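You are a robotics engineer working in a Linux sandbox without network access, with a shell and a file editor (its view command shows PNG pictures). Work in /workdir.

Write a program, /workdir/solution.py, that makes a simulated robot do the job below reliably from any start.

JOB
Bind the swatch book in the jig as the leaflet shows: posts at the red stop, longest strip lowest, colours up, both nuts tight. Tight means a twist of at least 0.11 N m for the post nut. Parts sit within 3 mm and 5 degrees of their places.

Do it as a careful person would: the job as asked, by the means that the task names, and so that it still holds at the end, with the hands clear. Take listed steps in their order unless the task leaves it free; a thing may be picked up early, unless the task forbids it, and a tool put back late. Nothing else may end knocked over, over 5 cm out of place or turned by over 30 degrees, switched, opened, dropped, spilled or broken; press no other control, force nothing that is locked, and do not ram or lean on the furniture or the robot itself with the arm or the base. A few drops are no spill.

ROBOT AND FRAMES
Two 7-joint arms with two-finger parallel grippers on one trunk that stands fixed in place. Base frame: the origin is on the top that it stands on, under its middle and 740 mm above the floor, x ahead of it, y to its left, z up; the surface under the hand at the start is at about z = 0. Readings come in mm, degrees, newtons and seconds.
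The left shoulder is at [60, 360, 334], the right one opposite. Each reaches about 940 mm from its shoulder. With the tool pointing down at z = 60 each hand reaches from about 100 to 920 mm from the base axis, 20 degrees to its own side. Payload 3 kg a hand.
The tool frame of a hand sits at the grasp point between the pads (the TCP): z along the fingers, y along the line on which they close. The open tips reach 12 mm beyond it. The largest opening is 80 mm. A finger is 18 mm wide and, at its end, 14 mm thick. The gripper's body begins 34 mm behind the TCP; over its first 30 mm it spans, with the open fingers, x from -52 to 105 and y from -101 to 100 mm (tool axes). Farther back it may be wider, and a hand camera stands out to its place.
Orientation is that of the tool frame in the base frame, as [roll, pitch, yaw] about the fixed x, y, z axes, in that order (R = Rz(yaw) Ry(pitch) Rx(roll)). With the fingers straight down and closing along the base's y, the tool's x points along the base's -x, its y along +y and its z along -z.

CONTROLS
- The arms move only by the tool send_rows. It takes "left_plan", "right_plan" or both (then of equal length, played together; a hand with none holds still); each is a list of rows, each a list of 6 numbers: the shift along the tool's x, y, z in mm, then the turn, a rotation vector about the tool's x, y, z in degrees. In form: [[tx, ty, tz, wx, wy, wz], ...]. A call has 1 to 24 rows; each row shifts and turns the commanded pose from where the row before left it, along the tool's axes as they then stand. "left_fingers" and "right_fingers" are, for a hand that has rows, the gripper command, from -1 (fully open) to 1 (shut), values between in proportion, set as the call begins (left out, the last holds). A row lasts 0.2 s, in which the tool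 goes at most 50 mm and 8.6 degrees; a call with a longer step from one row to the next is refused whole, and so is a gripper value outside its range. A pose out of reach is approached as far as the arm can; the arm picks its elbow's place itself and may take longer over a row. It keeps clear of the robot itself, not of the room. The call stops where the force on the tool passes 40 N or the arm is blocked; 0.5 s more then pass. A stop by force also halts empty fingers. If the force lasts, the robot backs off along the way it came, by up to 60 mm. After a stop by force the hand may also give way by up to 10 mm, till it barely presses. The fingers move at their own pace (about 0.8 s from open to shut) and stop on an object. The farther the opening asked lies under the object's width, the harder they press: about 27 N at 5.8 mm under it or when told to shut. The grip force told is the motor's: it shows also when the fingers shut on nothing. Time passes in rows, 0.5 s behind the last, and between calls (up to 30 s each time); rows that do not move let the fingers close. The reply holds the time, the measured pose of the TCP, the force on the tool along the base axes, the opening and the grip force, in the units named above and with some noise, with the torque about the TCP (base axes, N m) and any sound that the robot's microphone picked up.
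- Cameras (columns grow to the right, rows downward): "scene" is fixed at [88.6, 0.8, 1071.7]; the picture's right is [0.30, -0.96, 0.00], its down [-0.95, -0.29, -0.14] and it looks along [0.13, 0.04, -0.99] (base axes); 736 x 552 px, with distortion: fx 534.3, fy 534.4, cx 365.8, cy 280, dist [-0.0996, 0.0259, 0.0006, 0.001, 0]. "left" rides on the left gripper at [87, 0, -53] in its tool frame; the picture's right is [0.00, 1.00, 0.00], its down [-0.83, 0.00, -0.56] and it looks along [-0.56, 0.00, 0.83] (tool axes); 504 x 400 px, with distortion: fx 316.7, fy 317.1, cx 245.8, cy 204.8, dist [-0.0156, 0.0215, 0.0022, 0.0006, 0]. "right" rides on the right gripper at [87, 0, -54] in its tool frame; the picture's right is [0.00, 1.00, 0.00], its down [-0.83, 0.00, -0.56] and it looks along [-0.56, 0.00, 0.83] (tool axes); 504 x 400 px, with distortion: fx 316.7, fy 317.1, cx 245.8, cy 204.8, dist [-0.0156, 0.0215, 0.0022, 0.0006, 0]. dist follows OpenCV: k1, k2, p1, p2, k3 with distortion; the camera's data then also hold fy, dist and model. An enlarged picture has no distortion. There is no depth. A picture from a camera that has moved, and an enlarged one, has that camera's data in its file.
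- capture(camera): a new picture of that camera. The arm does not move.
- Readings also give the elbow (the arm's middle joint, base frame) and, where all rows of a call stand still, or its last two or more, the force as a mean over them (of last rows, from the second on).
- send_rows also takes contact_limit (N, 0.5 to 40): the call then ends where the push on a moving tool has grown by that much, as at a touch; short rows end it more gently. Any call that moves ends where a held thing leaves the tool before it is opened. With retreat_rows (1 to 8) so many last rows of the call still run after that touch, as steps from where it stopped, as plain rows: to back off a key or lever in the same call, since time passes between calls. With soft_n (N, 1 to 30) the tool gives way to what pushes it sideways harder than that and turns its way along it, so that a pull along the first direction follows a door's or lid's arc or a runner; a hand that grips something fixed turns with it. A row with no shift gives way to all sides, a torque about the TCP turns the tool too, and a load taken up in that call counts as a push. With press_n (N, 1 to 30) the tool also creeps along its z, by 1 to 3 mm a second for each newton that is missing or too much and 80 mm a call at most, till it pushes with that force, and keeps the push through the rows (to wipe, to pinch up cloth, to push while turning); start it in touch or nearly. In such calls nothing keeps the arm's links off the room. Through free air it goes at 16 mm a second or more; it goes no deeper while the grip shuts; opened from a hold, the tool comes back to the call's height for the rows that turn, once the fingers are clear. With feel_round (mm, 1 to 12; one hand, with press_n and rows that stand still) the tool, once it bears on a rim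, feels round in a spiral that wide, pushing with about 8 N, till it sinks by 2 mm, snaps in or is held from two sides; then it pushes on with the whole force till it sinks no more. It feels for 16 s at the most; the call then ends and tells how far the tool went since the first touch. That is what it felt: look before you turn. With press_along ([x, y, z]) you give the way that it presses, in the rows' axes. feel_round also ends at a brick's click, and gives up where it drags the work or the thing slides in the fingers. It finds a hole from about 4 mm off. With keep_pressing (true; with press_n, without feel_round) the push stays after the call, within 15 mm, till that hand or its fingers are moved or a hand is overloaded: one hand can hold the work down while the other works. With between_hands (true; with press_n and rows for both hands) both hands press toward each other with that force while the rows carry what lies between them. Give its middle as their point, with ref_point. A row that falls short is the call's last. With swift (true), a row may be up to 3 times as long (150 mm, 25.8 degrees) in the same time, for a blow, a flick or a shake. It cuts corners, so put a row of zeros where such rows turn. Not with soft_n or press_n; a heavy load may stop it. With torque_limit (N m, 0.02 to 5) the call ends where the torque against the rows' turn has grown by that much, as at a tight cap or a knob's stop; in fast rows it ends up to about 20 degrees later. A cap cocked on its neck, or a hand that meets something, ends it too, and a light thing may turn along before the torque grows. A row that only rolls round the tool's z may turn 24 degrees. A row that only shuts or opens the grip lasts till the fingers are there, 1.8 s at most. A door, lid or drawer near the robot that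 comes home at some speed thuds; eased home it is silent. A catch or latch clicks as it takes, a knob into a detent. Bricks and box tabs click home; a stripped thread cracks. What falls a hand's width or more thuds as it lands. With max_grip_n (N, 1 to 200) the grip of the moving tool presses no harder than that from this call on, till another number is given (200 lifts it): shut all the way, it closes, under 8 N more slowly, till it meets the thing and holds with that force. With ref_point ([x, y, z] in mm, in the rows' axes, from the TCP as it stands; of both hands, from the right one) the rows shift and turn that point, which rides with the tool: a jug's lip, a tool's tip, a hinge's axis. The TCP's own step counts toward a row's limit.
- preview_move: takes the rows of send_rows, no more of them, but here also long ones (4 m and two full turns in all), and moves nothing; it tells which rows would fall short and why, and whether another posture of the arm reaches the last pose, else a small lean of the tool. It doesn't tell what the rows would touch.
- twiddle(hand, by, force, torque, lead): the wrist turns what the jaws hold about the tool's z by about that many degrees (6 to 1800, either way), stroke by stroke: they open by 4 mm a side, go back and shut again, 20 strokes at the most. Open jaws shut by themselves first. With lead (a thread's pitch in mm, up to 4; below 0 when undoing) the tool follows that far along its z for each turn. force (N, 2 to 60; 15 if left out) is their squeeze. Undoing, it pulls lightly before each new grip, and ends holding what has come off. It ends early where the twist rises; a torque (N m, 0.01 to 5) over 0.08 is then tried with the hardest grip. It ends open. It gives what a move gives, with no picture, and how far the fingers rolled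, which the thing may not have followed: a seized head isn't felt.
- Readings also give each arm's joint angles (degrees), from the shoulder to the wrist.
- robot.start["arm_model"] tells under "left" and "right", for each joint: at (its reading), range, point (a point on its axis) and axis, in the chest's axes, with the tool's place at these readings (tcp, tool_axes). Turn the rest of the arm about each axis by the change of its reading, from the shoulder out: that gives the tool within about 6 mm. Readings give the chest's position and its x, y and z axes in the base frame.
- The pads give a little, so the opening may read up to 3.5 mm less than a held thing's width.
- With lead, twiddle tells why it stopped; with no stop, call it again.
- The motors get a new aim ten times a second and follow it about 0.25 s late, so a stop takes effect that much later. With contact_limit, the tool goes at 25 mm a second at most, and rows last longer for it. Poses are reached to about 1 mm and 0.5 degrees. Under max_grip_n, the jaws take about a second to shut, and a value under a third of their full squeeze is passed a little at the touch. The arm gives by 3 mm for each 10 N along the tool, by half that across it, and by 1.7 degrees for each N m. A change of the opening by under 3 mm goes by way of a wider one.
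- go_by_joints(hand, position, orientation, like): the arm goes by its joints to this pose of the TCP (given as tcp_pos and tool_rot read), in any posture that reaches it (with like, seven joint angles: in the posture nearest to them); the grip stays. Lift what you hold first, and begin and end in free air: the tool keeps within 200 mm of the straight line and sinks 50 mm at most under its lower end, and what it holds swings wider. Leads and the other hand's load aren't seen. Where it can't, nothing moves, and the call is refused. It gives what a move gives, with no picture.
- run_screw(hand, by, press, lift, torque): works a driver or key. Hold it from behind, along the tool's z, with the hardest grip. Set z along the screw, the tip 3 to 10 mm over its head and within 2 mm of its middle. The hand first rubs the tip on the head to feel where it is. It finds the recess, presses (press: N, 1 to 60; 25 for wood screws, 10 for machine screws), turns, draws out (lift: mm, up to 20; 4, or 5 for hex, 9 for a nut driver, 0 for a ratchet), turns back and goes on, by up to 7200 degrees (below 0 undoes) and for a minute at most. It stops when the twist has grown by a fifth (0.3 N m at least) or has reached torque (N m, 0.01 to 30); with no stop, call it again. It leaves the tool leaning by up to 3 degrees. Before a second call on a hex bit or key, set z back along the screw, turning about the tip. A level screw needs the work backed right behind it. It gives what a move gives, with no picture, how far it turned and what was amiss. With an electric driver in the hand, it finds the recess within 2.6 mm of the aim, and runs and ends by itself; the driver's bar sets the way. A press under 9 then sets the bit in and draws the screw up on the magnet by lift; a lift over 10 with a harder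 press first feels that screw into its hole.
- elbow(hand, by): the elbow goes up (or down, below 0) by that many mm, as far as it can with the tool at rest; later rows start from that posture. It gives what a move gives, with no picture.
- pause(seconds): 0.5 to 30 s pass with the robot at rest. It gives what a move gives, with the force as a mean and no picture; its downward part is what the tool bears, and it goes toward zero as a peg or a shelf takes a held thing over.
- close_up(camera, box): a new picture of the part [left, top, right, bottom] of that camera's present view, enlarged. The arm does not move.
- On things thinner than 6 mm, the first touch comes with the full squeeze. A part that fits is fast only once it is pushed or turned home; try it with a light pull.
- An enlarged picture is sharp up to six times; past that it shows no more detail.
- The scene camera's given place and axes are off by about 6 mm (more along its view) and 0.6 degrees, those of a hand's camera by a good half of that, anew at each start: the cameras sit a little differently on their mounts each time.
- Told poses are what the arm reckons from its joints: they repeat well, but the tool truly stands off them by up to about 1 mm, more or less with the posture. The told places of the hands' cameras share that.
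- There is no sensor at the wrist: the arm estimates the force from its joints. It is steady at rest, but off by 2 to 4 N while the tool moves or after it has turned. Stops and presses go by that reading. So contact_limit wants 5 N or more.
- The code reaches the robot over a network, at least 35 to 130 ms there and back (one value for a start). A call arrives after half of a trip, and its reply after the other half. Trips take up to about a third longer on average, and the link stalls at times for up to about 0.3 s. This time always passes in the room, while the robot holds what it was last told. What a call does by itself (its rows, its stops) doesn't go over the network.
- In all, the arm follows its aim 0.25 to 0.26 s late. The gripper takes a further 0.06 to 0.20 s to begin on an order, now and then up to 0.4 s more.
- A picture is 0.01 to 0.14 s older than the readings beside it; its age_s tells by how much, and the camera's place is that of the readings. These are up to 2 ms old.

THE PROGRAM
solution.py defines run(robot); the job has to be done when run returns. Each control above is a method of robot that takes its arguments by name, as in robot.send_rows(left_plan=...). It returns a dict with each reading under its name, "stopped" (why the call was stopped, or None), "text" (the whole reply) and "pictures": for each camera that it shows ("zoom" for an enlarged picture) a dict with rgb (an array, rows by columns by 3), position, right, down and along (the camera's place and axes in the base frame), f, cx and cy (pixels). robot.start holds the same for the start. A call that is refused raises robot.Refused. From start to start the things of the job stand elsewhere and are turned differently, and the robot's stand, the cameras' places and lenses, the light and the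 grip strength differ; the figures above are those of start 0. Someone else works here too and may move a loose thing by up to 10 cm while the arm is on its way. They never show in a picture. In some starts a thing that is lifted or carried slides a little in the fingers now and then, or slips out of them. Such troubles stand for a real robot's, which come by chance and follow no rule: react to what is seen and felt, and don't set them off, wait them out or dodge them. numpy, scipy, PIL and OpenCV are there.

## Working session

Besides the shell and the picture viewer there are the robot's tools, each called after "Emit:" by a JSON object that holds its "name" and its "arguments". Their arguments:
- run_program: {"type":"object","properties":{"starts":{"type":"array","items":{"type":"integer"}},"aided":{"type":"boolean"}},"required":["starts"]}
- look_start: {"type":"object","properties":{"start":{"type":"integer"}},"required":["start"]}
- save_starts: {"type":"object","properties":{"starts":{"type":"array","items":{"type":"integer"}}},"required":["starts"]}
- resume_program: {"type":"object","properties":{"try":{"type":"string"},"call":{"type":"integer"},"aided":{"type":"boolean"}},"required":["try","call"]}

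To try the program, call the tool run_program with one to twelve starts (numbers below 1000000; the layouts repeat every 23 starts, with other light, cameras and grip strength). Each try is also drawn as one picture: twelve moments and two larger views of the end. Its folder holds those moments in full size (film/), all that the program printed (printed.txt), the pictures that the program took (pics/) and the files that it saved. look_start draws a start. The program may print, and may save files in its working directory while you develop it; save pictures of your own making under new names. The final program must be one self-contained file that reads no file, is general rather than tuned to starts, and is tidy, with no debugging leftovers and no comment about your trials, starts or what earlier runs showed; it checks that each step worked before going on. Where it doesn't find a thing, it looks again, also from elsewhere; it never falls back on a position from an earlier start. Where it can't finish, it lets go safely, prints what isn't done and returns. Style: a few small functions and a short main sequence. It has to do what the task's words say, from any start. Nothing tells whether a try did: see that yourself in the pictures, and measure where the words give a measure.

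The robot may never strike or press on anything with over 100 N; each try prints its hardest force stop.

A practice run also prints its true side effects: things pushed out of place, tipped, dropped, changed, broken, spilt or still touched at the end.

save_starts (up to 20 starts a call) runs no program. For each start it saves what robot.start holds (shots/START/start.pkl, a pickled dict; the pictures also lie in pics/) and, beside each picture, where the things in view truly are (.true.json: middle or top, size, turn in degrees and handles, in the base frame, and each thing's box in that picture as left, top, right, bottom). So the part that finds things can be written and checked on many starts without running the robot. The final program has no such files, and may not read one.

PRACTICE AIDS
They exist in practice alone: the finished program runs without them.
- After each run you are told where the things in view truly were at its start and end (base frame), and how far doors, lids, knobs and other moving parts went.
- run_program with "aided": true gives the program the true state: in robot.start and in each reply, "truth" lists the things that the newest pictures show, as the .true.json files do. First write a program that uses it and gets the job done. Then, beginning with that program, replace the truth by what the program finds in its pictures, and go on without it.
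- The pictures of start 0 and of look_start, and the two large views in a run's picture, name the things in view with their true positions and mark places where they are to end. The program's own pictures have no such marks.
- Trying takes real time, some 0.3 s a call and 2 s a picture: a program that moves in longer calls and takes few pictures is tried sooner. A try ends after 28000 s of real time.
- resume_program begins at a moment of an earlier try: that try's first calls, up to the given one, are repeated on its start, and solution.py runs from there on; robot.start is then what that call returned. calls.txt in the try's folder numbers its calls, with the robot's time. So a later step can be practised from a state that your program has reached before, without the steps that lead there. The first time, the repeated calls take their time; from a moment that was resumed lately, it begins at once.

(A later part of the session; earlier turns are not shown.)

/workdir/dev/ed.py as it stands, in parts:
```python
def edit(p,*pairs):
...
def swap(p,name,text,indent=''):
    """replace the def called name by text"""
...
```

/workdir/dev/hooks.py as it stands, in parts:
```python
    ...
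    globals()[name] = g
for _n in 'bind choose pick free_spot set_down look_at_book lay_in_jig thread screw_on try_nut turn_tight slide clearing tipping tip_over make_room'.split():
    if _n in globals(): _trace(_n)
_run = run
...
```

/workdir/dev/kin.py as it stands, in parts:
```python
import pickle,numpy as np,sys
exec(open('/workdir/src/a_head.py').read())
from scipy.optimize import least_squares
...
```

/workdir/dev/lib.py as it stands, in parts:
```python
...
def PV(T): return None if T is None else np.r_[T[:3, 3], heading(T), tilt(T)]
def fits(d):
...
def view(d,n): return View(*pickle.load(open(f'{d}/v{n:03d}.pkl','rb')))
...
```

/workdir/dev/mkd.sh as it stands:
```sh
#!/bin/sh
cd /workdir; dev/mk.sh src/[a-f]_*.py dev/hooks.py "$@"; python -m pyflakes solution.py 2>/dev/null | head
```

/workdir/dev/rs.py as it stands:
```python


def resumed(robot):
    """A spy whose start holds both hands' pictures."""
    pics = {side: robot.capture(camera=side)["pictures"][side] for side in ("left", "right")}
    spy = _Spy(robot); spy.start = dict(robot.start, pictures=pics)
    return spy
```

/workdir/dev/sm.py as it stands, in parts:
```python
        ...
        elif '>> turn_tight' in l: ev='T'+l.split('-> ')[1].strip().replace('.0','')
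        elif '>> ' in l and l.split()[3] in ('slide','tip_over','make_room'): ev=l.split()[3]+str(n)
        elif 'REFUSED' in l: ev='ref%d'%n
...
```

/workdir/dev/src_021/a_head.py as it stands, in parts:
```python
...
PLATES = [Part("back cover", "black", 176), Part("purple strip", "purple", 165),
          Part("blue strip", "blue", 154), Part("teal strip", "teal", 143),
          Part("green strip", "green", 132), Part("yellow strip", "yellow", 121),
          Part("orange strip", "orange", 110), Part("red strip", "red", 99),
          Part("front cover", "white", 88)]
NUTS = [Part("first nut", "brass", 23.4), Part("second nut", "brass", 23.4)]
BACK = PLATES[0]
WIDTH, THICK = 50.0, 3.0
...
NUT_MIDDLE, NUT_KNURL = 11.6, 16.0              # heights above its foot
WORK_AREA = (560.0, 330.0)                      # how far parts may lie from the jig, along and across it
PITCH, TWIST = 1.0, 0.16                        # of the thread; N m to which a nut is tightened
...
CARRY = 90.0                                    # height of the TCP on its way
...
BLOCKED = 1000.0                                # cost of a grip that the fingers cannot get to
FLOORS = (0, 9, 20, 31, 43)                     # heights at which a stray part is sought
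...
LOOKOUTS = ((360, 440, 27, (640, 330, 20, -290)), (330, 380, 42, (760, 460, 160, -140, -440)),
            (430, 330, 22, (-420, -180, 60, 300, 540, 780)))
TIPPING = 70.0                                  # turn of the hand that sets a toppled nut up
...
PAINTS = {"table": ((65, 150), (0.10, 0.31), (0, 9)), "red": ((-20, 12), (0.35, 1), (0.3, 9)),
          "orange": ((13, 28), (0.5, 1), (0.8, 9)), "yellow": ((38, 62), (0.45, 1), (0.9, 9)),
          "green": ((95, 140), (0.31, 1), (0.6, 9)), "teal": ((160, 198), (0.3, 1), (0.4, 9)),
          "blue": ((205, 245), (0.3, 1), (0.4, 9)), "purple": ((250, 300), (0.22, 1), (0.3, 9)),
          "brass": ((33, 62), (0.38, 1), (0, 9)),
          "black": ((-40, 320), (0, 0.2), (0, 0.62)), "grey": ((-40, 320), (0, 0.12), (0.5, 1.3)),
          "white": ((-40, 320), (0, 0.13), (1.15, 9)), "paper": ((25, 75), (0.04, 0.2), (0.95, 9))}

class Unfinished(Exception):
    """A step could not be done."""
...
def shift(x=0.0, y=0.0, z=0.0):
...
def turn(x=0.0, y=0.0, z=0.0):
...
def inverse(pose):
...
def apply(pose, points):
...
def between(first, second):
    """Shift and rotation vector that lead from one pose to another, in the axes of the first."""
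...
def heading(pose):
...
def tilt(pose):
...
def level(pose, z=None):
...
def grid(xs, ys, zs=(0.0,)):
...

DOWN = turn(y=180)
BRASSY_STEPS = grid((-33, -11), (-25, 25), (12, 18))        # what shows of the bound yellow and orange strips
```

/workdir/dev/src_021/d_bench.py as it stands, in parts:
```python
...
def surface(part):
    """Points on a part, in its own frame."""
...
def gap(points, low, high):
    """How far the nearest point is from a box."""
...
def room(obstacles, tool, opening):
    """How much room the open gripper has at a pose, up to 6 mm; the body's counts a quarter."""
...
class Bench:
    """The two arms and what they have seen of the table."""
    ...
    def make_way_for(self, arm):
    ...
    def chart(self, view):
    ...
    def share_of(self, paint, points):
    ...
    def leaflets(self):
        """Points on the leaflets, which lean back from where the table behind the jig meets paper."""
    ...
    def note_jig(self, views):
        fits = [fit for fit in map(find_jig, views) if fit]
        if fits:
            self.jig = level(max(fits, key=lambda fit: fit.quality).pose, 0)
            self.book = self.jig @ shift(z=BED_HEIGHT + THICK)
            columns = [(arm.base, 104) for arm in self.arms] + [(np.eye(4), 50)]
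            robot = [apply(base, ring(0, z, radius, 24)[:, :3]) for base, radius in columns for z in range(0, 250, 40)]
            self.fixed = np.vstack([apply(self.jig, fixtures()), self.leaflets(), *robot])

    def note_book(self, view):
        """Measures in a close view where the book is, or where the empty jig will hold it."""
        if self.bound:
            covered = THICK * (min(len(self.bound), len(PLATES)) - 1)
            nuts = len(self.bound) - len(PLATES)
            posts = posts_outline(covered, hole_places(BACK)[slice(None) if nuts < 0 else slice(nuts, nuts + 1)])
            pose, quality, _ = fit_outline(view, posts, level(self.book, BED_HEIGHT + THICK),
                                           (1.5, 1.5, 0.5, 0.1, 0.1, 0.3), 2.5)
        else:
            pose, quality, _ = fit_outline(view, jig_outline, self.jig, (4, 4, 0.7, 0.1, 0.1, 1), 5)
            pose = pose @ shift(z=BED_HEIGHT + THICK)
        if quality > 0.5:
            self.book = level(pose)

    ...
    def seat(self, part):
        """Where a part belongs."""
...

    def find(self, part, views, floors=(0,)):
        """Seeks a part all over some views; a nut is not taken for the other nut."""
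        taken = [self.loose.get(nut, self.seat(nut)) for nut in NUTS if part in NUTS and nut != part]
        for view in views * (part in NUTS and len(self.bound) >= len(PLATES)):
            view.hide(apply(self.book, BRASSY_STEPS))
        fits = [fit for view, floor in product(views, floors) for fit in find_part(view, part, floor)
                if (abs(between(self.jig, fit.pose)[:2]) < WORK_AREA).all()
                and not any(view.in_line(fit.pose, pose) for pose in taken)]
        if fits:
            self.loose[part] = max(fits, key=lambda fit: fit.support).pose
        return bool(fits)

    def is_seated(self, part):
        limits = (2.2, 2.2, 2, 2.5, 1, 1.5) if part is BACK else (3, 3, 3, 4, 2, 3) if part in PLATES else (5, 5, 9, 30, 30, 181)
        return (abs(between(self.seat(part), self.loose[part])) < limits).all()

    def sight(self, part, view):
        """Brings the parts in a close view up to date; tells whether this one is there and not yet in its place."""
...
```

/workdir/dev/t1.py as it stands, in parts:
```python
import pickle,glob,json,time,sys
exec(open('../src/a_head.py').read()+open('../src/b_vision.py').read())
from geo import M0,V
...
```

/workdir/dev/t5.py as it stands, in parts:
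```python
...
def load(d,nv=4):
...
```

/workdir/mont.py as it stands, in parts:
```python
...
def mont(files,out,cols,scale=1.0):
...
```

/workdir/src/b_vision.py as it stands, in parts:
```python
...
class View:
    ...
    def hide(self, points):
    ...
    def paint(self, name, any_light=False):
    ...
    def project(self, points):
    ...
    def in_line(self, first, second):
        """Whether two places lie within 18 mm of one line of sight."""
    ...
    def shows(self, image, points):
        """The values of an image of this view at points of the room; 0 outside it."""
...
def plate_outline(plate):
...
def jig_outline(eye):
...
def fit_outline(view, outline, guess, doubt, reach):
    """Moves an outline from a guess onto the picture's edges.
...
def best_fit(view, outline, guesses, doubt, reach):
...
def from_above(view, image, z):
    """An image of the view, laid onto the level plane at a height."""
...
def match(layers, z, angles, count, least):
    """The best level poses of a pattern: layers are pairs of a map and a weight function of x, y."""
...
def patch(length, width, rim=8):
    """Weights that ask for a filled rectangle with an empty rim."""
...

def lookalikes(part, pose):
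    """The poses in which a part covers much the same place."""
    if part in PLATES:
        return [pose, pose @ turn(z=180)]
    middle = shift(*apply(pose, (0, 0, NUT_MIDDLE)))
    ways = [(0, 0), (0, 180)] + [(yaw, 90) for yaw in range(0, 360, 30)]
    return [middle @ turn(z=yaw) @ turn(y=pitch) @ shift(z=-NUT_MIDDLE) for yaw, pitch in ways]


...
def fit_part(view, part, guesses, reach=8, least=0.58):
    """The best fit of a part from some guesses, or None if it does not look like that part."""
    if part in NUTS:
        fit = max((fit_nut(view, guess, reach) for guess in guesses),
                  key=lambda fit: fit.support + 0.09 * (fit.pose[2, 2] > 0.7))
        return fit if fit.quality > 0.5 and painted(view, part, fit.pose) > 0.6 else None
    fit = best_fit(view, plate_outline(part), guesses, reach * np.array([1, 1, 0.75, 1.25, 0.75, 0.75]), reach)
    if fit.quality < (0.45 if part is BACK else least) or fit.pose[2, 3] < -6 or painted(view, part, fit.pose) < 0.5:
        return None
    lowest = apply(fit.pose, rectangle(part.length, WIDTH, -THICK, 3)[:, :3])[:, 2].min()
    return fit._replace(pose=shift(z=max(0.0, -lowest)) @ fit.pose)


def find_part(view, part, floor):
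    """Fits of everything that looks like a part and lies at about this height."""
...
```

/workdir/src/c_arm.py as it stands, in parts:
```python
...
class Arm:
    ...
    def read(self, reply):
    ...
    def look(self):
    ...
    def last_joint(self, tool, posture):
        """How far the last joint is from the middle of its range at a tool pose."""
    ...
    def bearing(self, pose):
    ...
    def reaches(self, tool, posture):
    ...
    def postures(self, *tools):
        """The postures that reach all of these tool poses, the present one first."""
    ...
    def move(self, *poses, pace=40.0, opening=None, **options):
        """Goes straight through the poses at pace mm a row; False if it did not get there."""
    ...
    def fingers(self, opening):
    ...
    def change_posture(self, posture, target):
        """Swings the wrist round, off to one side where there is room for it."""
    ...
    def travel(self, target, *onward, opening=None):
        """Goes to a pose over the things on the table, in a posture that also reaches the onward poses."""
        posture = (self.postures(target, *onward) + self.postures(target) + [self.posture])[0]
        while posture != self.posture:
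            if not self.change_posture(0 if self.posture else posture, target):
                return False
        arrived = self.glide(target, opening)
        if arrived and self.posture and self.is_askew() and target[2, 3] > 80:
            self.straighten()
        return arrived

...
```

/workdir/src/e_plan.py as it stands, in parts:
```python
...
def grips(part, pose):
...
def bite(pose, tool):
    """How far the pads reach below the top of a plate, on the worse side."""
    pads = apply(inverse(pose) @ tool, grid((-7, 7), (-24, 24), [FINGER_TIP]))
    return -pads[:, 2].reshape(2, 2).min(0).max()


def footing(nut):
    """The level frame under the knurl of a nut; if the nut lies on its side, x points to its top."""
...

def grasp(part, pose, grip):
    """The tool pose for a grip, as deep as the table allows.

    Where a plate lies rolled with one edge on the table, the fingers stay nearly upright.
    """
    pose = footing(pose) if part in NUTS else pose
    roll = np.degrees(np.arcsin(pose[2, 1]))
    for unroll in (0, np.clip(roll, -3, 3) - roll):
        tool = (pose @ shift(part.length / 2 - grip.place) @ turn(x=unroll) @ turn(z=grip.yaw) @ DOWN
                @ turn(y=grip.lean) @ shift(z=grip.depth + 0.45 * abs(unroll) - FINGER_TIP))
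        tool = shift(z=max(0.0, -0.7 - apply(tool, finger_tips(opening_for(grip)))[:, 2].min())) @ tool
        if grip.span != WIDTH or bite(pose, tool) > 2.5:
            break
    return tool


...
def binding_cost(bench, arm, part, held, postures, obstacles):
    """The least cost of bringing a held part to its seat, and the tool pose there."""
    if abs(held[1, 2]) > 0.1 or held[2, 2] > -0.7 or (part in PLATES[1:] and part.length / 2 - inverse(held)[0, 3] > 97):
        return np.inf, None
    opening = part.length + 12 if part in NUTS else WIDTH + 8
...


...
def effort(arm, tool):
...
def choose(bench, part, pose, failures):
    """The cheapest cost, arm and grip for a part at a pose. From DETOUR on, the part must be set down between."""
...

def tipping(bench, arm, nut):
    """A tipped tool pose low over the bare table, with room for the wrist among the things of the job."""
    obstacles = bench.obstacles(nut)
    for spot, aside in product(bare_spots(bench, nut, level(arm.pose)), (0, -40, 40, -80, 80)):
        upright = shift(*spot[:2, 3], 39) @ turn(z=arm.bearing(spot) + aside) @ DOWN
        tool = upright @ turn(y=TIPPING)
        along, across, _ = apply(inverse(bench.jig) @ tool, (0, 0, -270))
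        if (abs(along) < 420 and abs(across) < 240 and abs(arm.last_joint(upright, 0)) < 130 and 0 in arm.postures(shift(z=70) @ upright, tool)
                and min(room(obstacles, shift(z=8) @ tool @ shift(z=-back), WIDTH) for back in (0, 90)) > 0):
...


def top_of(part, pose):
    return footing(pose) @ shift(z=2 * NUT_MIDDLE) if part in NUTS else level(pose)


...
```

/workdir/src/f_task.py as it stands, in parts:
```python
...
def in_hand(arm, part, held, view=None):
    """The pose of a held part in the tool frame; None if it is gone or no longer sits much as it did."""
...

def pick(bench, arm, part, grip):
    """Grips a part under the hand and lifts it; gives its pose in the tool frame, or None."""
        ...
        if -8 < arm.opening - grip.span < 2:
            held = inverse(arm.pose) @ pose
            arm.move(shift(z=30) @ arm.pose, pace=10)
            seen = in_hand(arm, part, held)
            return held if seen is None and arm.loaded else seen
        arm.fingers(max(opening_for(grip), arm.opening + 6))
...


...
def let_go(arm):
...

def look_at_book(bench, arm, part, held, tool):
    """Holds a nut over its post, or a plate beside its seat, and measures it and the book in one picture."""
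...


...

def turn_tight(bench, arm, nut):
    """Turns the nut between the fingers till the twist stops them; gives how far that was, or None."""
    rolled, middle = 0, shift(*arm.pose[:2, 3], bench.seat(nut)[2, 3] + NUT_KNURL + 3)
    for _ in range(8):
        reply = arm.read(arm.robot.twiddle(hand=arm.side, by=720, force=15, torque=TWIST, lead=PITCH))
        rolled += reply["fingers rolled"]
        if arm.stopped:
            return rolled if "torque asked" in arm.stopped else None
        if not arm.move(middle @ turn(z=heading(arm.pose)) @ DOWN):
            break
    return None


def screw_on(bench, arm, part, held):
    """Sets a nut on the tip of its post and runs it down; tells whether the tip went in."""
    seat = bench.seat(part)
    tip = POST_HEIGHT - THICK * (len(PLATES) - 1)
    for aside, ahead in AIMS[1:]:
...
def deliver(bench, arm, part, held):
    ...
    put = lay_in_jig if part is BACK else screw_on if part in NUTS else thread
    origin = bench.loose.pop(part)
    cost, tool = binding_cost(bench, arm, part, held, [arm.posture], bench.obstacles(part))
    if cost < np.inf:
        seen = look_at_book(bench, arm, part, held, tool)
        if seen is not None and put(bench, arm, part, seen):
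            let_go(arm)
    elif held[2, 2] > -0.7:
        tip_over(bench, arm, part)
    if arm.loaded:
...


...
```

```bash
cd /workdir && cat dev/res.py; cat > dev/t14.py <<'E'
exec(open('/workdir/dev/lib.py').read())
import time
for d in sorted(glob.glob('/workdir/runs/02[0-2]_start*')):
    F=list(fits(d));k=0
    for n,who,q,pose,guess,_ in F:
        if who=='note_book' and guess[2,3]<1:
            k+=1
            if k>5:break
            v=view(d,n);held=[p for m,w,_,p,_,_ in F if m==n and w.startswith('in_hand')][-1]
            v.hide(apply(held,np.r_[surface(BACK),surface(BACK)-(0,0,THICK)]))
            t=time.time();f=best_fit(v,jig_outline,[guess@shift(*o) for o in grid((-5,0,5),(-5,0,5))],(4,4,0.7,0.1,0.1,1),3)
            print(d[-11:],n,'old',PV(pose),round(q,2),'new',PV(f.pose),round(f.quality,2),round(time.time()-t,1))
E
python dev/t14.py; cat > dev/t15.py <<'E'
exec(open('/workdir/dev/lib.py').read())
def stat(v,part,pose):
    s=apply(pose,grid(np.linspace(-0.45,0.45,16)*part.length,(-18,-9,9,18)));ok=v.shows(v.clear,s)>.9
    return np.median(v.shows(v.hsv,s)[ok],0)
np.set_printoptions(precision=2)
for d in sorted(glob.glob('/workdir/runs/02[0-2]_start*')):
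    out=[]
    for n,who,q,pose,guess,_ in fits(d):
        if who.endswith('front cover') and q>.85 and not who.startswith('in_hand'): out.append('%d:%.2f'%(n,stat(view(d,n),PLATES[-1],pose)[2]))
    print(d[-11:],*out)
PAINTS['u']=((-40,320),(0,.13),(.8,9))
for d,p,ns in (('022_start15',1,(94,101,105,107,112,114,129)),('022_start16',2,(120,122,110,112,131,152,154))):
    d='/workdir/runs/'+d;part=PLATES[p]._replace(paint='u');PLATES.append(part)
    for n in ns:
        try:v=view(d,n)
        except FileNotFoundError:continue
        for f in find_part(v,part,0):print(n,PV(f.pose),round(f.quality,2),stat(v,part,f.pose))
E
python dev/t15.py
```

```text
AM={'left': {'at': [14.73, -47.01, -47.47, 163.24, -38.76, 59.33, 0.37], 'range': [[-164.0, 164.0], [-99.0, 99.0], [-164.0, 164.0], [6.0, 174.0], [-164.0, 164.0], [-33.0, 179.0], [-209.0, 119.0]], 'point': [[60.0, 360.0, 0.0], [60.0, 360.0, 0.0], [-163.5, 418.8, 215.5], [-111.3, 467.9, 256.3], [252.1, 516.9, 115.6], [252.1, 516.9, 115.6], [340.1, 516.2, 8.6]], 'axis': [[0.0, 0.0, -1.0], [0.2543, 0.9671, 0.0], [0.7074, -0.186, -0.6819], [-0.3141, 0.7815, -0.539], [-0.8599, 0.0063, 0.5104], [0.0069, 1.0, -0.0008], [0.0003, 0.0008, 1.0]], 'slides': [False, False, False, False, False, False, False], 'tcp': [340.0, 516.2, -91.4], 'tool_axes': [[-1.0, 0.0004, 0.0003], [0.0004, 1.0, -0.0008], [-0.0003, -0.0008, -1.0]]}, 'right': {'at': [35.39, 15.01, 4.34, 98.26, -1.22, 66.74, 40.08], 'range': [[-164.0, 164.0], [-99.0, 99.0], [-164.0, 164.0], [6.0, 174.0], [-164.0, 164.0], [-33.0, 179.0], [-209.0, 119.0]], 'point': [[60.0, -360.0, 0.0], [60.0, -360.0, 0.0], [126.7, -312.6, 305.2], [187.9, -261.5, 283.9], [484.0, -14.8, 208.3], [484.0, -14.8, 208.3], [551.4, 41.9, 101.3]], 'axis': [[0.0, 0.0, 1.0], [-0.5791, 0.8153, 0.0], [0.2112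, 0.15, 0.9659], [-0.6371, 0.7705, 0.0196], [0.7033, 0.5915, -0.3944], [-0.6437, 0.7653, 0.0001], [0.0004, 0.0004, -1.0]], 'slides': [False, False, False, False, False, False, False], 'tcp': [551.4, 42.0, 1.3], 'tool_axes': [[-1.0, 0.0003, -0.0004], [0.0003, 1.0, 0.0004], [0.0004, 0.0004, -1.0]]}}

def tool_at(x,y,z,yaw=0,lean=0): return shift(x,y,z)@turn(z=yaw)@DOWN@turn(y=lean)
def mkarms(robot):
    s=dict(robot.start)
    s['arm_model']=AM;s['chest position']=[0,0,334]
    s['pictures']={h:robot.capture(camera=h)['pictures'][h] for h in('left','right')}
    robot.start=s
    return Arm(robot,'left'),Arm(robot,'right')
def gj(a,t,like):
    ang=Rotation.from_matrix(t[:3,:3]).as_euler("xyz",degrees=True)
    try:
        a.read(a.robot.go_by_joints(hand=a.side,position=t[:3,3].tolist(),orientation=ang.tolist(),like=[float(x) for x in like]));return True
    except a.robot.Refused: return False
/020_start1 26 old [269.8   0.    0.1  90.1   0. ] 0.74 new [269.8   0.    0.1  90.    0. ] 0.74 0.3
020_start10 26 old [270.4 100.6   0.4  89.8   0. ] 0.85 new [270.4 100.6   0.4  89.8   0. ] 0.85 0.2
020_start11 27 old [269.7   0.3  -0.3  90.    0. ] 0.81 new [269.7   0.3  -0.3  90.    0. ] 0.81 0.2
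/020_start3 35 old [269.9 399.9  -0.3  90.    0. ] 0.92 new [269.9 399.9  -0.3  90.    0. ] 0.92 0.2
/020_start5 26 old [270.6  -0.   -0.2  89.7   0. ] 0.9 new [270.6  -0.   -0.2  89.7   0. ] 0.91 0.2
/020_start8 33 old [270.7 400.4   0.1  90.2   0. ] 0.87 new [270.7 400.4   0.1  90.2   0. ] 0.86 0.2
021_start11 27 old [269.9   0.4  -0.1  90.    0. ] 0.79 new [269.9   0.4  -0.1  90.    0. ] 0.79 0.3
/021_start2 35 old [269.7 299.5  -0.4  90.    0. ] 0.75 new [269.7 299.5  -0.4  90.    0. ] 0.75 0.3
021_start23 25 old [270.3   0.7  -0.   90.    0. ] 0.75 new [270.3   6.5  -0.   90.    0. ] 0.83 0.2
021_start29 84 old [270.3 299.6   0.1  90.1   0. ] 0.81 new [270.3 299.6   0.1  90.1   0. ] 0.78 0.2
021_start29 122 old [269.6 300.7   0.1  90.1   0. ] 0.89 new [269.6 300.7   0.1  90.1   0. ] 0.89 0.3
/021_start4 34 old [270.8 300.3   0.   90.3   0. ] 0.78 new [270.8 300.3   0.   90.3   0. ] 0.8 0.2
/021_start7 33 old [270.1 298.8  -0.5  90.1   0. ] 0.72 new [270.2 299.1  -0.1  90.1   0. ] 0.77 0.2
022_start12 34 old [266.1 301.4   0.1  90.    0. ] 0.45 new [270.9 301.4   0.1  90.1   0. ] 0.79 0.2
022_start12 59 old [267.1 301.2   0.1  90.4   0. ] 0.44 new [271.2 301.2   0.   90.3   0. ] 0.71 0.2
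022_start12 84 old [266.4 301.1   0.1  90.    0. ] 0.5 new [270.9 301.    0.   90.3   0. ] 0.82 0.2
022_start12 109 old [267.  301.    0.1  90.3   0. ] 0.44 new [270.9 301.1   0.1  90.2   0. ] 0.71 0.3
022_start12 136 old [267.2 300.9   0.1  90.5   0. ] 0.37 new [270.8 292.6  -0.   90.1   0. ] 0.79 0.3
022_start13 26 old [270.   -0.6  -0.4  89.9   0. ] 0.86 new [270.   -0.6  -0.4  89.9   0. ] 0.86 0.4
022_start14 36 old [270.6 400.2  -0.   90.1   0. ] 0.85 new [270.6 400.2   0.   90.1   0. ] 0.85 0.3
022_start15 56 old [269.8 400.3  -0.2  90.1   0. ] 0.97 new [269.8 400.3  -0.2  90.1   0. ] 0.96 0.3
022_start16 38 old [268.6 301.2  -0.2  90.4   0. ] 1.0 new [268.6 301.1  -0.1  90.4   0. ] 1.0 0.3
022_start17 34 old [269.8 399.9  -0.   89.2   0. ] 1.0 new [269.7 400.   -0.1  89.2   0. ] 1.0 0.2
/020_start1 9:1.55 11:1.53 289:1.52 291:1.45
020_start10 5:1.86 9:1.77 11:1.73 286:1.73 288:1.49
020_start11 9:1.91 11:1.77
/020_start3 4:1.77 6:1.76 10:1.70 391:1.93 393:2.04 412:2.05 415:2.24 417:2.13 419:2.00
/020_start5 9:1.55 11:1.54 269:1.60 271:1.53 298:1.29
/020_start8 4:2.07 6:1.88 10:1.89 469:2.09 471:1.75 500:1.57 502:1.60 515:1.76 517:1.71
021_start11 9:1.92 11:1.78 311:1.96 313:1.71 340:1.63
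/021_start2 6:1.92 10:1.74 265:1.70 267:1.58 288:1.17
021_start23 9:1.73 11:1.71 352:1.76 354:1.77
021_start29 6:1.71 10:1.60 357:1.74 359:1.62 376:1.78 376:1.78 376:1.78 378:1.82 380:1.61
/021_start4 6:2.03 10:1.81 299:2.01 301:1.81 322:1.45
/021_start7 6:2.04 10:1.79 317:2.07 319:1.93 340:1.59
022_start12 6:1.75 10:1.71
022_start13 9:1.67 11:1.61 292:2.07 294:1.96
022_start14 4:2.10 6:1.86 10:1.82 347:2.06 349:1.68
022_start15 4:1.90 6:1.81 10:1.72
022_start16 6:1.66 10:1.67
022_start17 6:1.85 10:1.73 299:1.99 301:2.04
101 [168.96 175.92  10.62 -34.69   5.6 ] 1.0 [33.9   0.1   1.33]
105 [163.91 178.68  10.21 -34.63   5.01] 1.0 [45.43  0.1   1.25]
107 [ 594.65 -402.57    9.54   89.06    3.49] 0.59 [52.99  0.09  1.58]
112 [169.14 175.84  11.21 -34.39   5.92] 1.0 [34.03  0.1   1.3 ]
112 [191.75 157.43   8.34 141.7    2.92] 0.62 [34.18  0.1   1.3 ]
114 [167.78 177.39  10.56 -34.6    5.46] 1.0 [33.35  0.1   1.31]
129 [595.29 384.74   9.76 -91.17   3.93] 0.64 [39.49  0.09  1.6 ]
120 [ 328.5   685.91   11.51 -113.87    6.28] 0.99 [41.1   0.07  1.16]
131 [ 328.14  684.75   11.82 -113.96    5.97] 1.0 [41.18  0.07  1.17]
152 [ 326.93  685.6    12.09 -114.19    6.58] 0.99 [39.69  0.07  1.2 ]
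154 [ 328.31  683.34   14.34 -113.6     8.18] 1.0 [41.01  0.07  1.22]
```

```bash
cd /workdir && cat > dev/t16.py <<'E'
exec(open('/workdir/dev/lib.py').read())
ims=[]
for d,n0 in (('021_start23',25),('022_start12',136)):
    d='/workdir/runs/'+d;F=list(fits(d))
    for n,who,q,pose,guess,_ in F:
        if who=='note_book' and n==n0:
            v=view(d,n);held=[p for m,w,_,p,_,_ in F if m==n and w.startswith('in_hand')][-1]
            v.hide(apply(held,np.r_[surface(BACK),surface(BACK)-(0,0,THICK)]))
            fs=[fit_outline(v,jig_outline,guess@shift(*o),(4,4,0.7,0.1,0.1,1),3) for o in grid((-5,0,5),(-5,0,5))]
            for f in fs:print(n,PV(f.pose),round(f.quality,2),round(f.support,2))
            f=max(fs,key=lambda f:f.support)
            im=np.uint8(np.clip(v.rgb*(.5+.7*v.clear[...,None]),0,255))
            for e,_ in jig_outline(np.zeros(3)):
                for u in v.project(apply(f.pose,e[:,:3])):cv2.circle(im,tuple(np.round(u*16).astype(int).tolist()),8,(0,255,255),-1,cv2.LINE_AA,4)
            ims.append(im)
mont(ims,'/tmp/a.png',2)
E
python dev/t16.py
```

```text
25 [274.9   0.1  -0.5  90.6   0. ] 0.45 0.27
25 [270.3   0.2   0.1  90.    0. ] 0.65 0.87
25 [265.4   0.1  -0.1  90.    0. ] 0.24 -0.34
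25 [274.7   0.5  -0.1  90.7   0. ] 0.46 0.32
25 [270.3   0.7  -0.1  90.    0. ] 0.74 1.15
25 [265.2   0.4   0.1  90.    0. ] 0.32 -0.1
25 [274.6   6.6  -0.   90.6   0. ] 0.4 0.07
25 [270.3   6.5  -0.   90.    0. ] 0.83 1.42
25 [265.5   6.3  -0.3  89.9   0. ] 0.34 -0.03
136 [270.8 292.6  -0.   90.1   0. ] 0.79 0.86
136 [267.  292.8  -0.   90.5   0. ] 0.36 0.02
136 [261.5 292.5   0.   90.1   0. ] 0.39 0.06
136 [270.9 300.9   0.   90.2   0. ] 0.6 0.72
136 [267.2 298.   -0.2  90.7   0. ] 0.37 0.06
136 [262.  298.7  -0.1  90.4   0. ] 0.18 -0.53
136 [271.  301.    0.1  90.2   0. ] 0.63 0.82
136 [267.2 301.    0.1  90.5   0. ] 0.41 0.14
136 [261.8 300.9   0.1  90.4   0. ] 0.42 0.19
```

View /tmp/a.png

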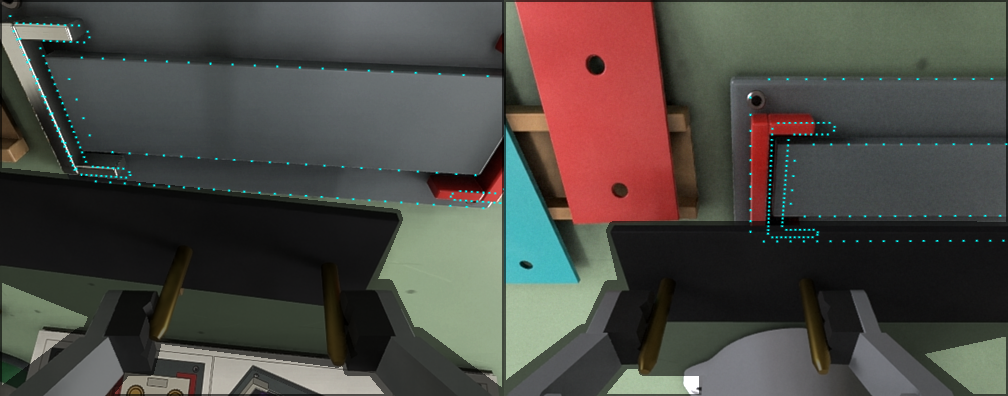

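```bash
cd /workdir && cat > dev/t17.py <<'E'
exec(open('/workdir/dev/lib.py').read())
ims=[];np.set_printoptions(precision=2)
for d in sorted(glob.glob('/workdir/runs/02[0-2]_start*')):
    out=[]
    for n,who,q,pose,guess,_ in fits(d):
        if who.endswith('front cover') and q>.75:
            v=view(d,n)
            if len(ims)<12 and n>100 or len(ims)<3: ims.append(np.uint8(np.clip(v.shows(v.rgb,apply(pose,grid(np.arange(-50,50,.4),np.arange(-30,30,.4))).reshape(250,150,3)),0,255)))
    if len(ims)>=12:break
mont(ims,'/tmp/a.png',6)
E
python dev/t17.py
```

```text
(no output)
```

View /tmp/a.png

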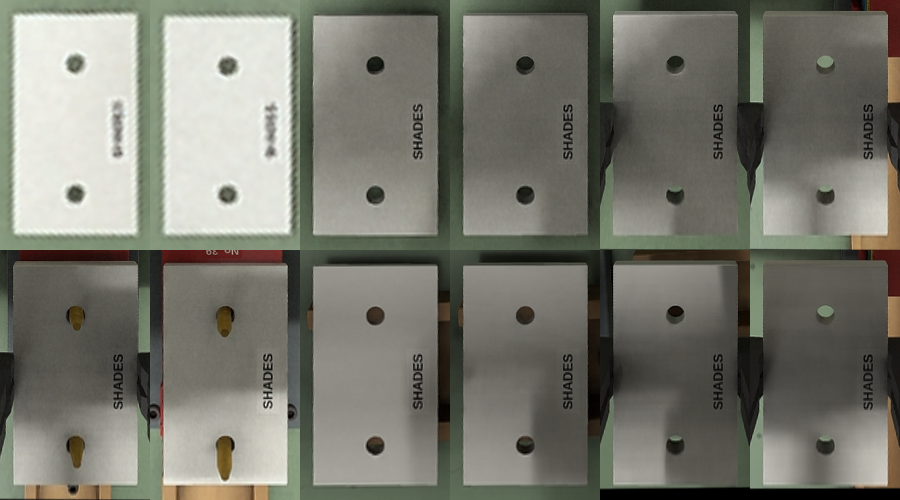

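```bash
cd /workdir && cat > dev/t17.py <<'E'
exec(open('/workdir/dev/lib.py').read())
def ratio(view,pose):
    light=view.shows(view.rgb[...,1],apply(pose,grid(range(-7,14),range(10,23)))).reshape(21,13).mean(0)
    return light[4:10].min()/min(light[:4].max(),light[10:].max())
A=[];B=[]
for d in sorted(glob.glob('/workdir/runs/0[12][0-9]_start*')):
    try:F=list(fits(d))
    except Exception: continue
    for n,who,q,pose,guess,_ in F:
        if who.endswith('front cover') and q>.75 and pose[0,3]<500:
            try:v=view(d,n)
            except Exception: continue
            A.append((round(ratio(v,pose),2),d[-11:],n,who[:6],round(q,2)));B.append((round(ratio(v,pose@turn(z=180)),2),d[-11:],n,who[:6]))
print(len(A));print(sorted(A)[-14:]);print(sorted(B)[:14])
E
python dev/t17.py 2>&1 | sed 's/np.float[0-9]*//g'
```

```text
/workdir/dev/t17.py:4: RuntimeWarning: invalid value encountered in scalar divide
  return light[4:10].min()/min(light[:4].max(),light[10:].max())
268
[((0.73), '/021_start2', 283, 'in_han', (0.85)), ((0.73), '021_start11', 340, 'sight ', (0.85)), ((0.73), '022_start14', 347, 'sight ', (0.99)), ((0.74), '/021_start2', 277, 'in_han', (0.88)), ((0.74), '/021_start7', 329, 'in_han', (0.82)), ((0.74), '/021_start7', 340, 'sight ', (0.88)), ((0.74), '021_start11', 11, 'find_p', (1.0)), ((0.74), '021_start11', 311, 'sight ', (0.94)), ((0.75), '/021_start2', 265, 'sight ', (0.93)), ((0.75), '/021_start2', 288, 'sight ', (0.87)), ((0.75), '/021_start7', 10, 'find_p', (1.0)), ((0.75), '022_start14', 377, 'in_han', (0.8)), ((nan), '022_start15', 4, 'find_p', (1.0)), ((0.77), '022_start15', 10, 'find_p', (1.0))]
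[((0.83), '/015_start6', 544, 'find_p'), ((0.83), '/015_start6', 679, 'find_p'), ((0.83), '/015_start6', 737, 'find_p'), ((0.84), '/015_start6', 648, 'find_p'), ((0.84), '/015_start6', 701, 'find_p'), ((0.85), '/015_start6', 508, 'find_p'), ((0.85), '/015_start6', 598, 'find_p'), ((0.85), '/015_start6', 620, 'find_p'), ((0.96), '022_start17', 309, 'in_han'), ((0.98), '/015_start6', 426, 'find_p'), ((0.98), '/015_start6', 532, 'find_p'), ((0.98), '/015_start8', 9, 'find_p'), ((0.98), '/017_start7', 5, 'find_p'), ((0.98), '/018_start6', 10, 'find_p')]
```

```bash
cd /workdir && cp -r src dev/src_022 && python - <<'E'
exec(open('dev/ed.py').read())
edit('src/a_head.py',
'''"white": ((-40, 320), (0, 0.13), (1.15, 9)), "paper": ((25, 75), (0.04, 0.2), (0.95, 9))}''',
'''"white": ((-40, 320), (0, 0.13), (1.15, 9)), "underside": ((-40, 320), (0, 0.14), (0.9, 9)),
          "paper": ((25, 75), (0.04, 0.2), (0.95, 9))}''',
'''DOWN = turn(y=180)
''','''def upper_face(plate):
    """The frame of whichever face of a plate is up."""
    return plate if plate[2, 2] > 0 else plate @ FLIP


DOWN = turn(y=180)
FLIP = shift(z=-THICK) @ turn(x=180)                        # from one face of a plate to the other
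''')
edit('src/b_vision.py',
'''def lookalikes(part, pose):
    """The poses in which a part covers much the same place."""
    if part in PLATES:
''','''def has_title(view, pose):
    """Whether the print of the front cover shows on a plate; None if that spot is out of sight."""
    spots = apply(pose, grid(range(-7, 14), range(10, 23)))
    light = view.shows(view.rgb[..., 1], spots).reshape(21, 13).mean(0)
    if view.shows(view.clear, spots).mean() < 0.9:
        return None
    return light[4:10].min() < 0.88 * min(light[:4].max(), light[10:].max())


def lookalikes(part, pose):
    """The poses in which a part covers much the same place."""
    if part not in NUTS:
''',
'''    fit = best_fit(view, plate_outline(part), guesses,''','''    if guesses[0][2, 2] < 0:
        fit = fit_part(view, part._replace(paint="underside"), [guess @ FLIP for guess in guesses], reach, least)
        return fit and fit._replace(pose=fit.pose @ FLIP)
    fit = best_fit(view, plate_outline(part), guesses,''')
swap('src/b_vision.py','find_part','''
def find_part(view, part, floor, overturned):
    """Fits of everything that looks like a part, or like its underside, and lies at about this height."""
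    if part in NUTS:
        painting = from_above(view, view.paint(part.paint), floor + 12)
        guesses = match([(painting, patch(20, 20, 14))], floor, [0], 6, 0.4)
    else:
        painting = from_above(view, view.paint("underside" if overturned else part.paint), floor + 9)
        guesses = match([(painting, patch(part.length, WIDTH))], floor + 9, np.arange(0, 180, 6), 3, 0.45)
    fits = [fit_part(view, part, lookalikes(part, guess @ FLIP if overturned else guess)) for guess in guesses]
    fits = [fit for fit in fits if fit and fit.pose[2, 3] < 70]
    if overturned:
        return [fit for fit in fits if fit.quality > 0.8
                and not any(has_title(view, pose) for pose in lookalikes(part, fit.pose @ FLIP))]
    return [fit for fit in fits if (part not in NUTS or fit.quality > 0.65) and (part is not FRONT or has_title(view, fit.pose))]
''')
edit('src/a_head.py','BACK = PLATES[0]','BACK, FRONT = PLATES[0], PLATES[-1]')
edit('src/c_arm.py','''        while posture != self.posture:
            if not self.change_posture(0 if self.posture else posture, target):
''','''        loaded = self.loaded and opening is None
        while posture != self.posture:
            if not self.change_posture(0 if self.posture else posture, target) or loaded > self.loaded:
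''')
swap('src/d_bench.py','find','''
    def find(self, part, views, floors=(0,)):
        """Seeks a part all over some views, a plate also upside down; a nut is not taken for the other nut."""
        taken = [self.loose.get(nut, self.seat(nut)) for nut in NUTS if part in NUTS and nut != part]
        for view in views * (part in NUTS and len(self.bound) >= len(PLATES)):
            view.hide(apply(self.book, BRASSY_STEPS))
        for overturned in (False, True)[:1 + (part in PLATES[1:])]:
            fits = [fit for view, floor in product(views, floors) for fit in find_part(view, part, floor, overturned)
                    if (abs(between(self.jig, fit.pose)[:2]) < WORK_AREA).all()
                    and not any(view.in_line(fit.pose, pose) for pose in taken)]
            if fits:
                self.loose[part] = max(fits, key=lambda fit: fit.support).pose
                return True
        return False
''','    ')
swap('src/d_bench.py','search','''
    def look_from(self, x, y, z, lean):
        arm = self.arms[int(y < 100)]
        self.make_way_for(arm)
        arm.travel(shift(x, y, z) @ DOWN @ turn(y=lean), opening=80)
        view = arm.look()
        self.chart(view)
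        return view

    def search(self, part):
        """Looks over the table from above, round after round, till the jig and this part are found."""
        first = self.sought.count(part) % len(LOOKOUTS)
        self.sought.append(part)
        for x, z, lean, ys in LOOKOUTS[first:] + LOOKOUTS[:first]:
            views = [self.look_from(x, y, z, lean) for y in ys]
            if self.jig is None and self.note_jig(views):
                self.note_jig([self.look_from(*self.jig[:2, 3] + (55, 0), 140, 27)])
            if self.jig is not None:
                for missing in PLATES + NUTS:
                    if missing not in self.loose and missing not in self.bound:
                        self.find(missing, views)
                if part in self.loose or self.find(part, views, FLOORS):
                    return
        raise Unfinished("I cannot find " + ("the jig" if self.jig is None else "it"))
''','    ')
edit('src/d_bench.py','''self.leaflets(), *robot])
''','''self.leaflets(), *robot])
        return bool(fits)
''','jig_outline, self.jig, (4, 4, 0.7, 0.1, 0.1, 1), 5)','jig_outline, self.jig, (3, 3, 0.7, 0.1, 0.1, 0.6), 3)')
edit('src/e_plan.py',
'''    pads = apply(inverse(pose) @ tool,''','''    pads = apply(inverse(upper_face(pose)) @ tool,''',
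'''def grasp(part, pose, grip):''','''def upright(part, pose):
    return footing(pose) if part in NUTS else upper_face(pose)


def is_skewed(held):
    return abs(held[1, 2]) > 0.1


def grasp(part, pose, grip):''',
'''    pose = footing(pose) if part in NUTS else pose
''','''    pose = upright(part, pose)
''',
'if abs(held[1, 2]) > 0.1 or held','if is_skewed(held) or held',
'''        upright = shift(*spot[:2, 3], 39) @ turn(z=arm.bearing(spot) + aside) @ DOWN
        tool = upright @ turn(y=TIPPING)''','''        down = shift(*spot[:2, 3], 39) @ turn(z=arm.bearing(spot) + aside) @ DOWN
        tool = down @ turn(y=TIPPING)''',
'abs(arm.last_joint(upright, 0)) < 130 and 0 in arm.postures(shift(z=70) @ upright, tool)','abs(arm.last_joint(down, 0)) < 130 and 0 in arm.postures(shift(z=70) @ down, tool)',
'if part in NUTS else level(pose)','if part in NUTS else level(upper_face(pose))',
'''def tipping(''','''def flattening(bench, arm, plate):
    """The least step aside, and lift on the way, that bring a rolled plate to lie flat within the fingers' reach."""
    pose, obstacles = upper_face(bench.loose[plate]), bench.obstacles(plate)
    low, high = np.array([-plate.length / 2, -WIDTH / 2, -THICK]), np.array([plate.length / 2, WIDTH / 2, 60])
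    for x, y, lift in sorted(grid(range(-120, 121, 8), range(-120, 121, 8), (5, 20)), key=lambda way: np.linalg.norm(way * (1, 1, 3))):
        spot = level(shift(x, y) @ pose, THICK)
        ground = apply(spot, surface(plate))
        ground = ground[(abs(apply(inverse(pose), ground)) > high + 8).any(1)]
        if (gap(apply(inverse(spot), obstacles), low, high) > 4 and len(ground) and bench.share_of("table", ground) > 0.9
                and arm.reaches(shift(x, y) @ arm.pose, arm.posture)
                and all(gap(apply(inverse(shift(share * x, share * y, lift) @ pose), obstacles), low, high) > 0
                        and room(obstacles, shift(share * x, share * y, lift * (share < 1)) @ arm.pose, WIDTH + 6) > 0
                        for share in np.linspace(0.2, 1, 5))
                and choose(bench, plate, spot, [])[0] < BLOCKED):
            return shift(x, y), shift(z=lift)
    return None


def tipping(''')
edit('src/f_task.py',
'''def pick(bench, arm, part, grip):''','''def lay_flat(bench, arm, plate):
    """Moves a plate that is gripped askew just off what it leans on; carried far, it would twist out."""
    way = flattening(bench, arm, plate)
    if way:
        (step, lift), start = way, arm.pose
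        arm.move(lift @ start, lift @ step @ start, shift(z=2) @ step @ start, pace=5, contact_limit=15)
        bench.loose[plate] = shift(*(arm.pose - start)[:2, 3]) @ level(bench.loose[plate], THICK)
        let_go(arm)
    return bool(way)


def pick(bench, arm, part, grip):''',
'''            held = inverse(arm.pose) @ pose
            arm.move(shift(z=30)''','''            held = inverse(arm.pose) @ pose
            if grip.span == WIDTH and is_skewed(held) and lay_flat(bench, arm, part):
                return None
            arm.move(shift(z=30)''',
'''    if part in NUTS:
        held, origin = inverse(arm.pose) @ footing(arm.pose @ held), footing(origin)
''','''    held, origin = inverse(arm.pose) @ upright(part, arm.pose @ held), upright(part, origin)
''',
'''def look_at_book(''','''def hand_over(bench, giver, plate, held):
    """Lets the other hand take an overturned plate from its coloured side; gives the arm that holds it, and how."""
    taker = bench.arms[giver is bench.arms[0]]
    stands = {arm: shift(380, 180 * arm.sign, 300) @ turn(z=90 * arm.sign) @ DOWN for arm in (giver, taker)}
    seen = in_hand(giver, plate, held) if all(arm.travel(stand) for arm, stand in stands.items()) else None
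    if seen is not None and all(arm.move(stand @ turn(y=90) @ shift(z=150)) for arm, stand in stands.items()):
        pose, taken = giver.pose @ seen, plate.length / 2 - inverse(seen)[0, 3]
        tool = min((grip.cost + 99 * effort(taker, tool), tool.tolist()) for grip in grips(plate, pose) if abs(grip.place - taken) > 22
                   for tool in [pose @ grasp(plate, shift(z=CARRY), grip)])
    return giver, held


def look_at_book(''',
'''    elif held[2, 2] > -0.7:
        tip_over''','''    elif part in NUTS and held[2, 2] > -0.7:
        tip_over''',
'''    origin = bench.loose.pop(part)
''','''    origin = bench.loose.pop(part)
    if part in PLATES and held[2, 2] > 0:
        arm, held = hand_over(bench, arm, part, held)
        bench.make_way_for(arm)
''')
swap('src/f_task.py','hand_over','''
def hand_over(bench, giver, plate, held):
    """Lets the other hand take an overturned plate from its coloured side; gives the arm that holds it, and how."""
    taker = bench.arms[giver is bench.arms[0]]
    stands = {arm: shift(380, 180 * arm.sign, 300) @ turn(z=90 * arm.sign) @ DOWN for arm in (giver, taker)}
    seen = in_hand(giver, plate, held) if all(arm.travel(stand) for arm, stand in stands.items()) else None
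    if seen is not None and all(arm.move(stand @ turn(y=90) @ shift(z=150)) for arm, stand in stands.items()):
        pose, place = giver.pose @ seen, inverse(seen)[0, 3]
        place += 24 if plate.length / 2 - place > 54 else -24
        tool = min((pose @ shift(place, 0, 5) @ turn(z=yaw) @ DOWN for yaw in (0, 180)), key=lambda tool: effort(taker, tool))
        if taker.move(tool @ shift(z=-25), opening=WIDTH + 14) and taker.move(tool, pace=4, contact_limit=10):
            taker.fingers(0)
        if taker.loaded:
            held = inverse(taker.pose) @ giver.pose @ seen
            giver.fingers(WIDTH + 14)
    for arm in (giver, taker) if taker.loaded else (taker, giver):
        if tilt(arm.pose) > 30:
            arm.move(arm.pose @ shift(z=-60), stands[arm])
    return taker if taker.loaded else giver, held
''')
swap('src/f_task.py','turn_tight','''
def turn_tight(bench, arm, nut):
    """Turns the nut between the fingers till the twist stops them; gives how far that was, or None.

    Close to the arm's base the strokes are kept short, since long ones swing the wrist against it.
    """
    rolled, middle = 0, shift(*arm.pose[:2, 3], bench.seat(nut)[2, 3] + NUT_KNURL + 3)
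    stroke = 90 * abs(arm.posture)
    for _ in range(40 if stroke else 8):
        reply = arm.read(arm.robot.twiddle(hand=arm.side, by=stroke or 720, force=15, torque=TWIST, lead=PITCH))
        rolled += reply["fingers rolled"]
        if arm.stopped:
            return rolled if "torque asked" in arm.stopped else None
        if not arm.move(middle @ turn(z=heading(arm.pose) + stroke) @ DOWN):
            break
    return None
''')
edit('dev/hooks.py',"tipping tip_over make_room'","tipping tip_over make_room lay_flat flattening hand_over'")
edit('dev/sm.py',"('slide','tip_over','make_room')","('slide','tip_over','make_room','lay_flat','hand_over')")
E
dev/mkd.sh; cat > dev/t18.py <<'E'
import sys
exec(open('/workdir/dev/t5.py').read().split("if __name__=='__main__':\n  for d")[0])
for d in sys.argv[1:]:
    t=time.time();b,views=load(d);print(d,'missing',[p.name for p in PLATES+NUTS if p not in b.loose],'down',[p.name for p in PLATES if p in b.loose and b.loose[p][2,2]<0],round(time.time()-t,1))
    for n,who,q,pose,guess,_ in fits('/workdir/runs/'+d):
        for p in PLATES:
            if who=='sight '+p.name and q>.8 and abs(pose[2,1])>.15:
                b.loose[p]=pose;b.chart(view('/workdir/runs/'+d,n));c,a,g=choose(b,p,pose,[])
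                tool=grasp(p,pose,g)
                if is_skewed(inverse(tool)@pose):
                    a.pose=tool;a.posture=a.postures(tool)[0];t=time.time();w=flattening(b,a,p)
                    print('  ',n,p.name,PV(pose),round(c),w and (w[0][:2,3],w[1][2,3]),round(time.time()-t,1))
E
python dev/t18.py 022_start1{2,3,4,5,6,7} 021_start{11,2,4,7,29,23} 020_start{1,5,10,3,8}
```

```text
022_start12 missing [] down [] 21.1
022_start13 missing [] down [] 26.7
022_start14 missing [] down [] 22.9
022_start15 missing [] down [] 21.2
   15 back cover [392.7 493.5  12.4 -36.7  18.7] 72 (array([ 8., 24.]), np.float64(5.0)) 0.8
   17 back cover [393.1 493.4  11.3 -36.7  18.7] 71 (array([ 8., 24.]), np.float64(5.0)) 0.7
   74 purple strip [263.8 -15.   10.7 166.9  20.2] 66 (array([-16., -24.]), np.float64(5.0)) 0.6
   76 purple strip [264.1 -15.1  10.1 166.8  20.1] 66 (array([-16., -24.]), np.float64(5.0)) 0.6
022_start16 missing [] down [] 21.6
   92 blue strip [233.9 707.2  12.1 176.9  19.7] 67 (array([-80.,   0.]), np.float64(5.0)) 0.8
   94 blue strip [233.9 706.7  12.9 176.8  20.2] 66 (array([-80.,   0.]), np.float64(5.0)) 1.0
022_start17 missing [] down [] 21.7
021_start11 missing [] down [] 21.7
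   46 purple strip [ 237.9 -409.9   11.6  170.8   20.7] 68 (array([  0., -40.]), np.float64(5.0)) 0.6
   48 purple strip [ 237.4 -410.4   11.3  170.5   20. ] 65 (array([  0., -40.]), np.float64(5.0)) 0.6
021_start2 missing [] down [] 21.5
021_start4 missing [] down [] 23.4
   54 purple strip [ 252.6 -108.7   12.3  170.6   22.8] 65 (array([  0., -32.]), np.float64(5.0)) 0.8
   56 purple strip [ 253.3 -108.7   12.4  170.8   22.7] 63 (array([  0., -32.]), np.float64(5.0)) 0.8
021_start7 missing [] down [] 23.9
021_start29 missing [] down [] 24.1
021_start23 missing [] down [] 23.2
020_start1 missing [] down [] 22.3
020_start5 missing [] down [] 20.7
020_start10 missing [] down [] 16.5
   80 blue strip [ 214.5  515.2    9.5 -178.    16.9] 68 (array([-24.,  16.]), np.float64(5.0)) 0.4
020_start3 missing [] down [] 22.2
   52 purple strip [ 333.3  -13.1    9.5 -160.6   15. ] 63 (array([ 8., -8.]), np.float64(5.0)) 0.8
   54 purple strip [ 332.   -13.7    8.6 -160.7   14.8] 62 (array([ 8., -8.]), np.float64(5.0)) 0.8
   63 purple strip [ 332.9  -13.8    9.2 -160.8   14.7] 62 (array([ 8., -8.]), np.float64(5.0)) 0.8
   65 purple strip [ 333.4  -13.7    9.5 -160.9   14.9] 62 (array([ 8., -8.]), np.float64(5.0)) 0.8
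   144 blue strip [ 228.3  805.5   11.7 -171.5   22.1] 63 (array([-64.,  24.]), np.float64(5.0)) 0.8
   146 blue strip [ 228.5  805.4   12.1 -171.4   22.3] 62 (array([-56.,  24.]), np.float64(5.0)) 0.7
020_start8 missing [] down [] 22.1
```

```bash
cd /workdir && sed -i 's/obstacles), low, high) > 4 and/obstacles), low, high) > 6 and/' src/e_plan.py && cat > dev/xr.sh <<'E'
#!/bin/sh
# xr.sh N [extra]: builds a solution that resumes with N parts already bound
cd /workdir; N=$1; shift; cat > /tmp/xr.py <<F


_bi = Bench.__init__
def _binit(self, robot):
    _bi(self, robot); self.bound = (PLATES + NUTS)[:$N]
Bench.__init__ = _binit
def run(robot):
    _run(resumed(robot))
F
dev/mkd.sh dev/rs.py /tmp/xr.py "$@"
E
chmod +x dev/xr.sh; dev/xr.sh 1
```

```text
(no output)
```

```bash
cd /workdir && cat > dev/stop1.py <<'E'


_bind1 = bind; _count = [0]
def bind(bench, part):
    if _count[0] >= 1: raise Unfinished("enough")
    _count[0] += 1; _bind1(bench, part)
E
dev/xr.sh 1 dev/stop1.py
```

```text
(no output)
```

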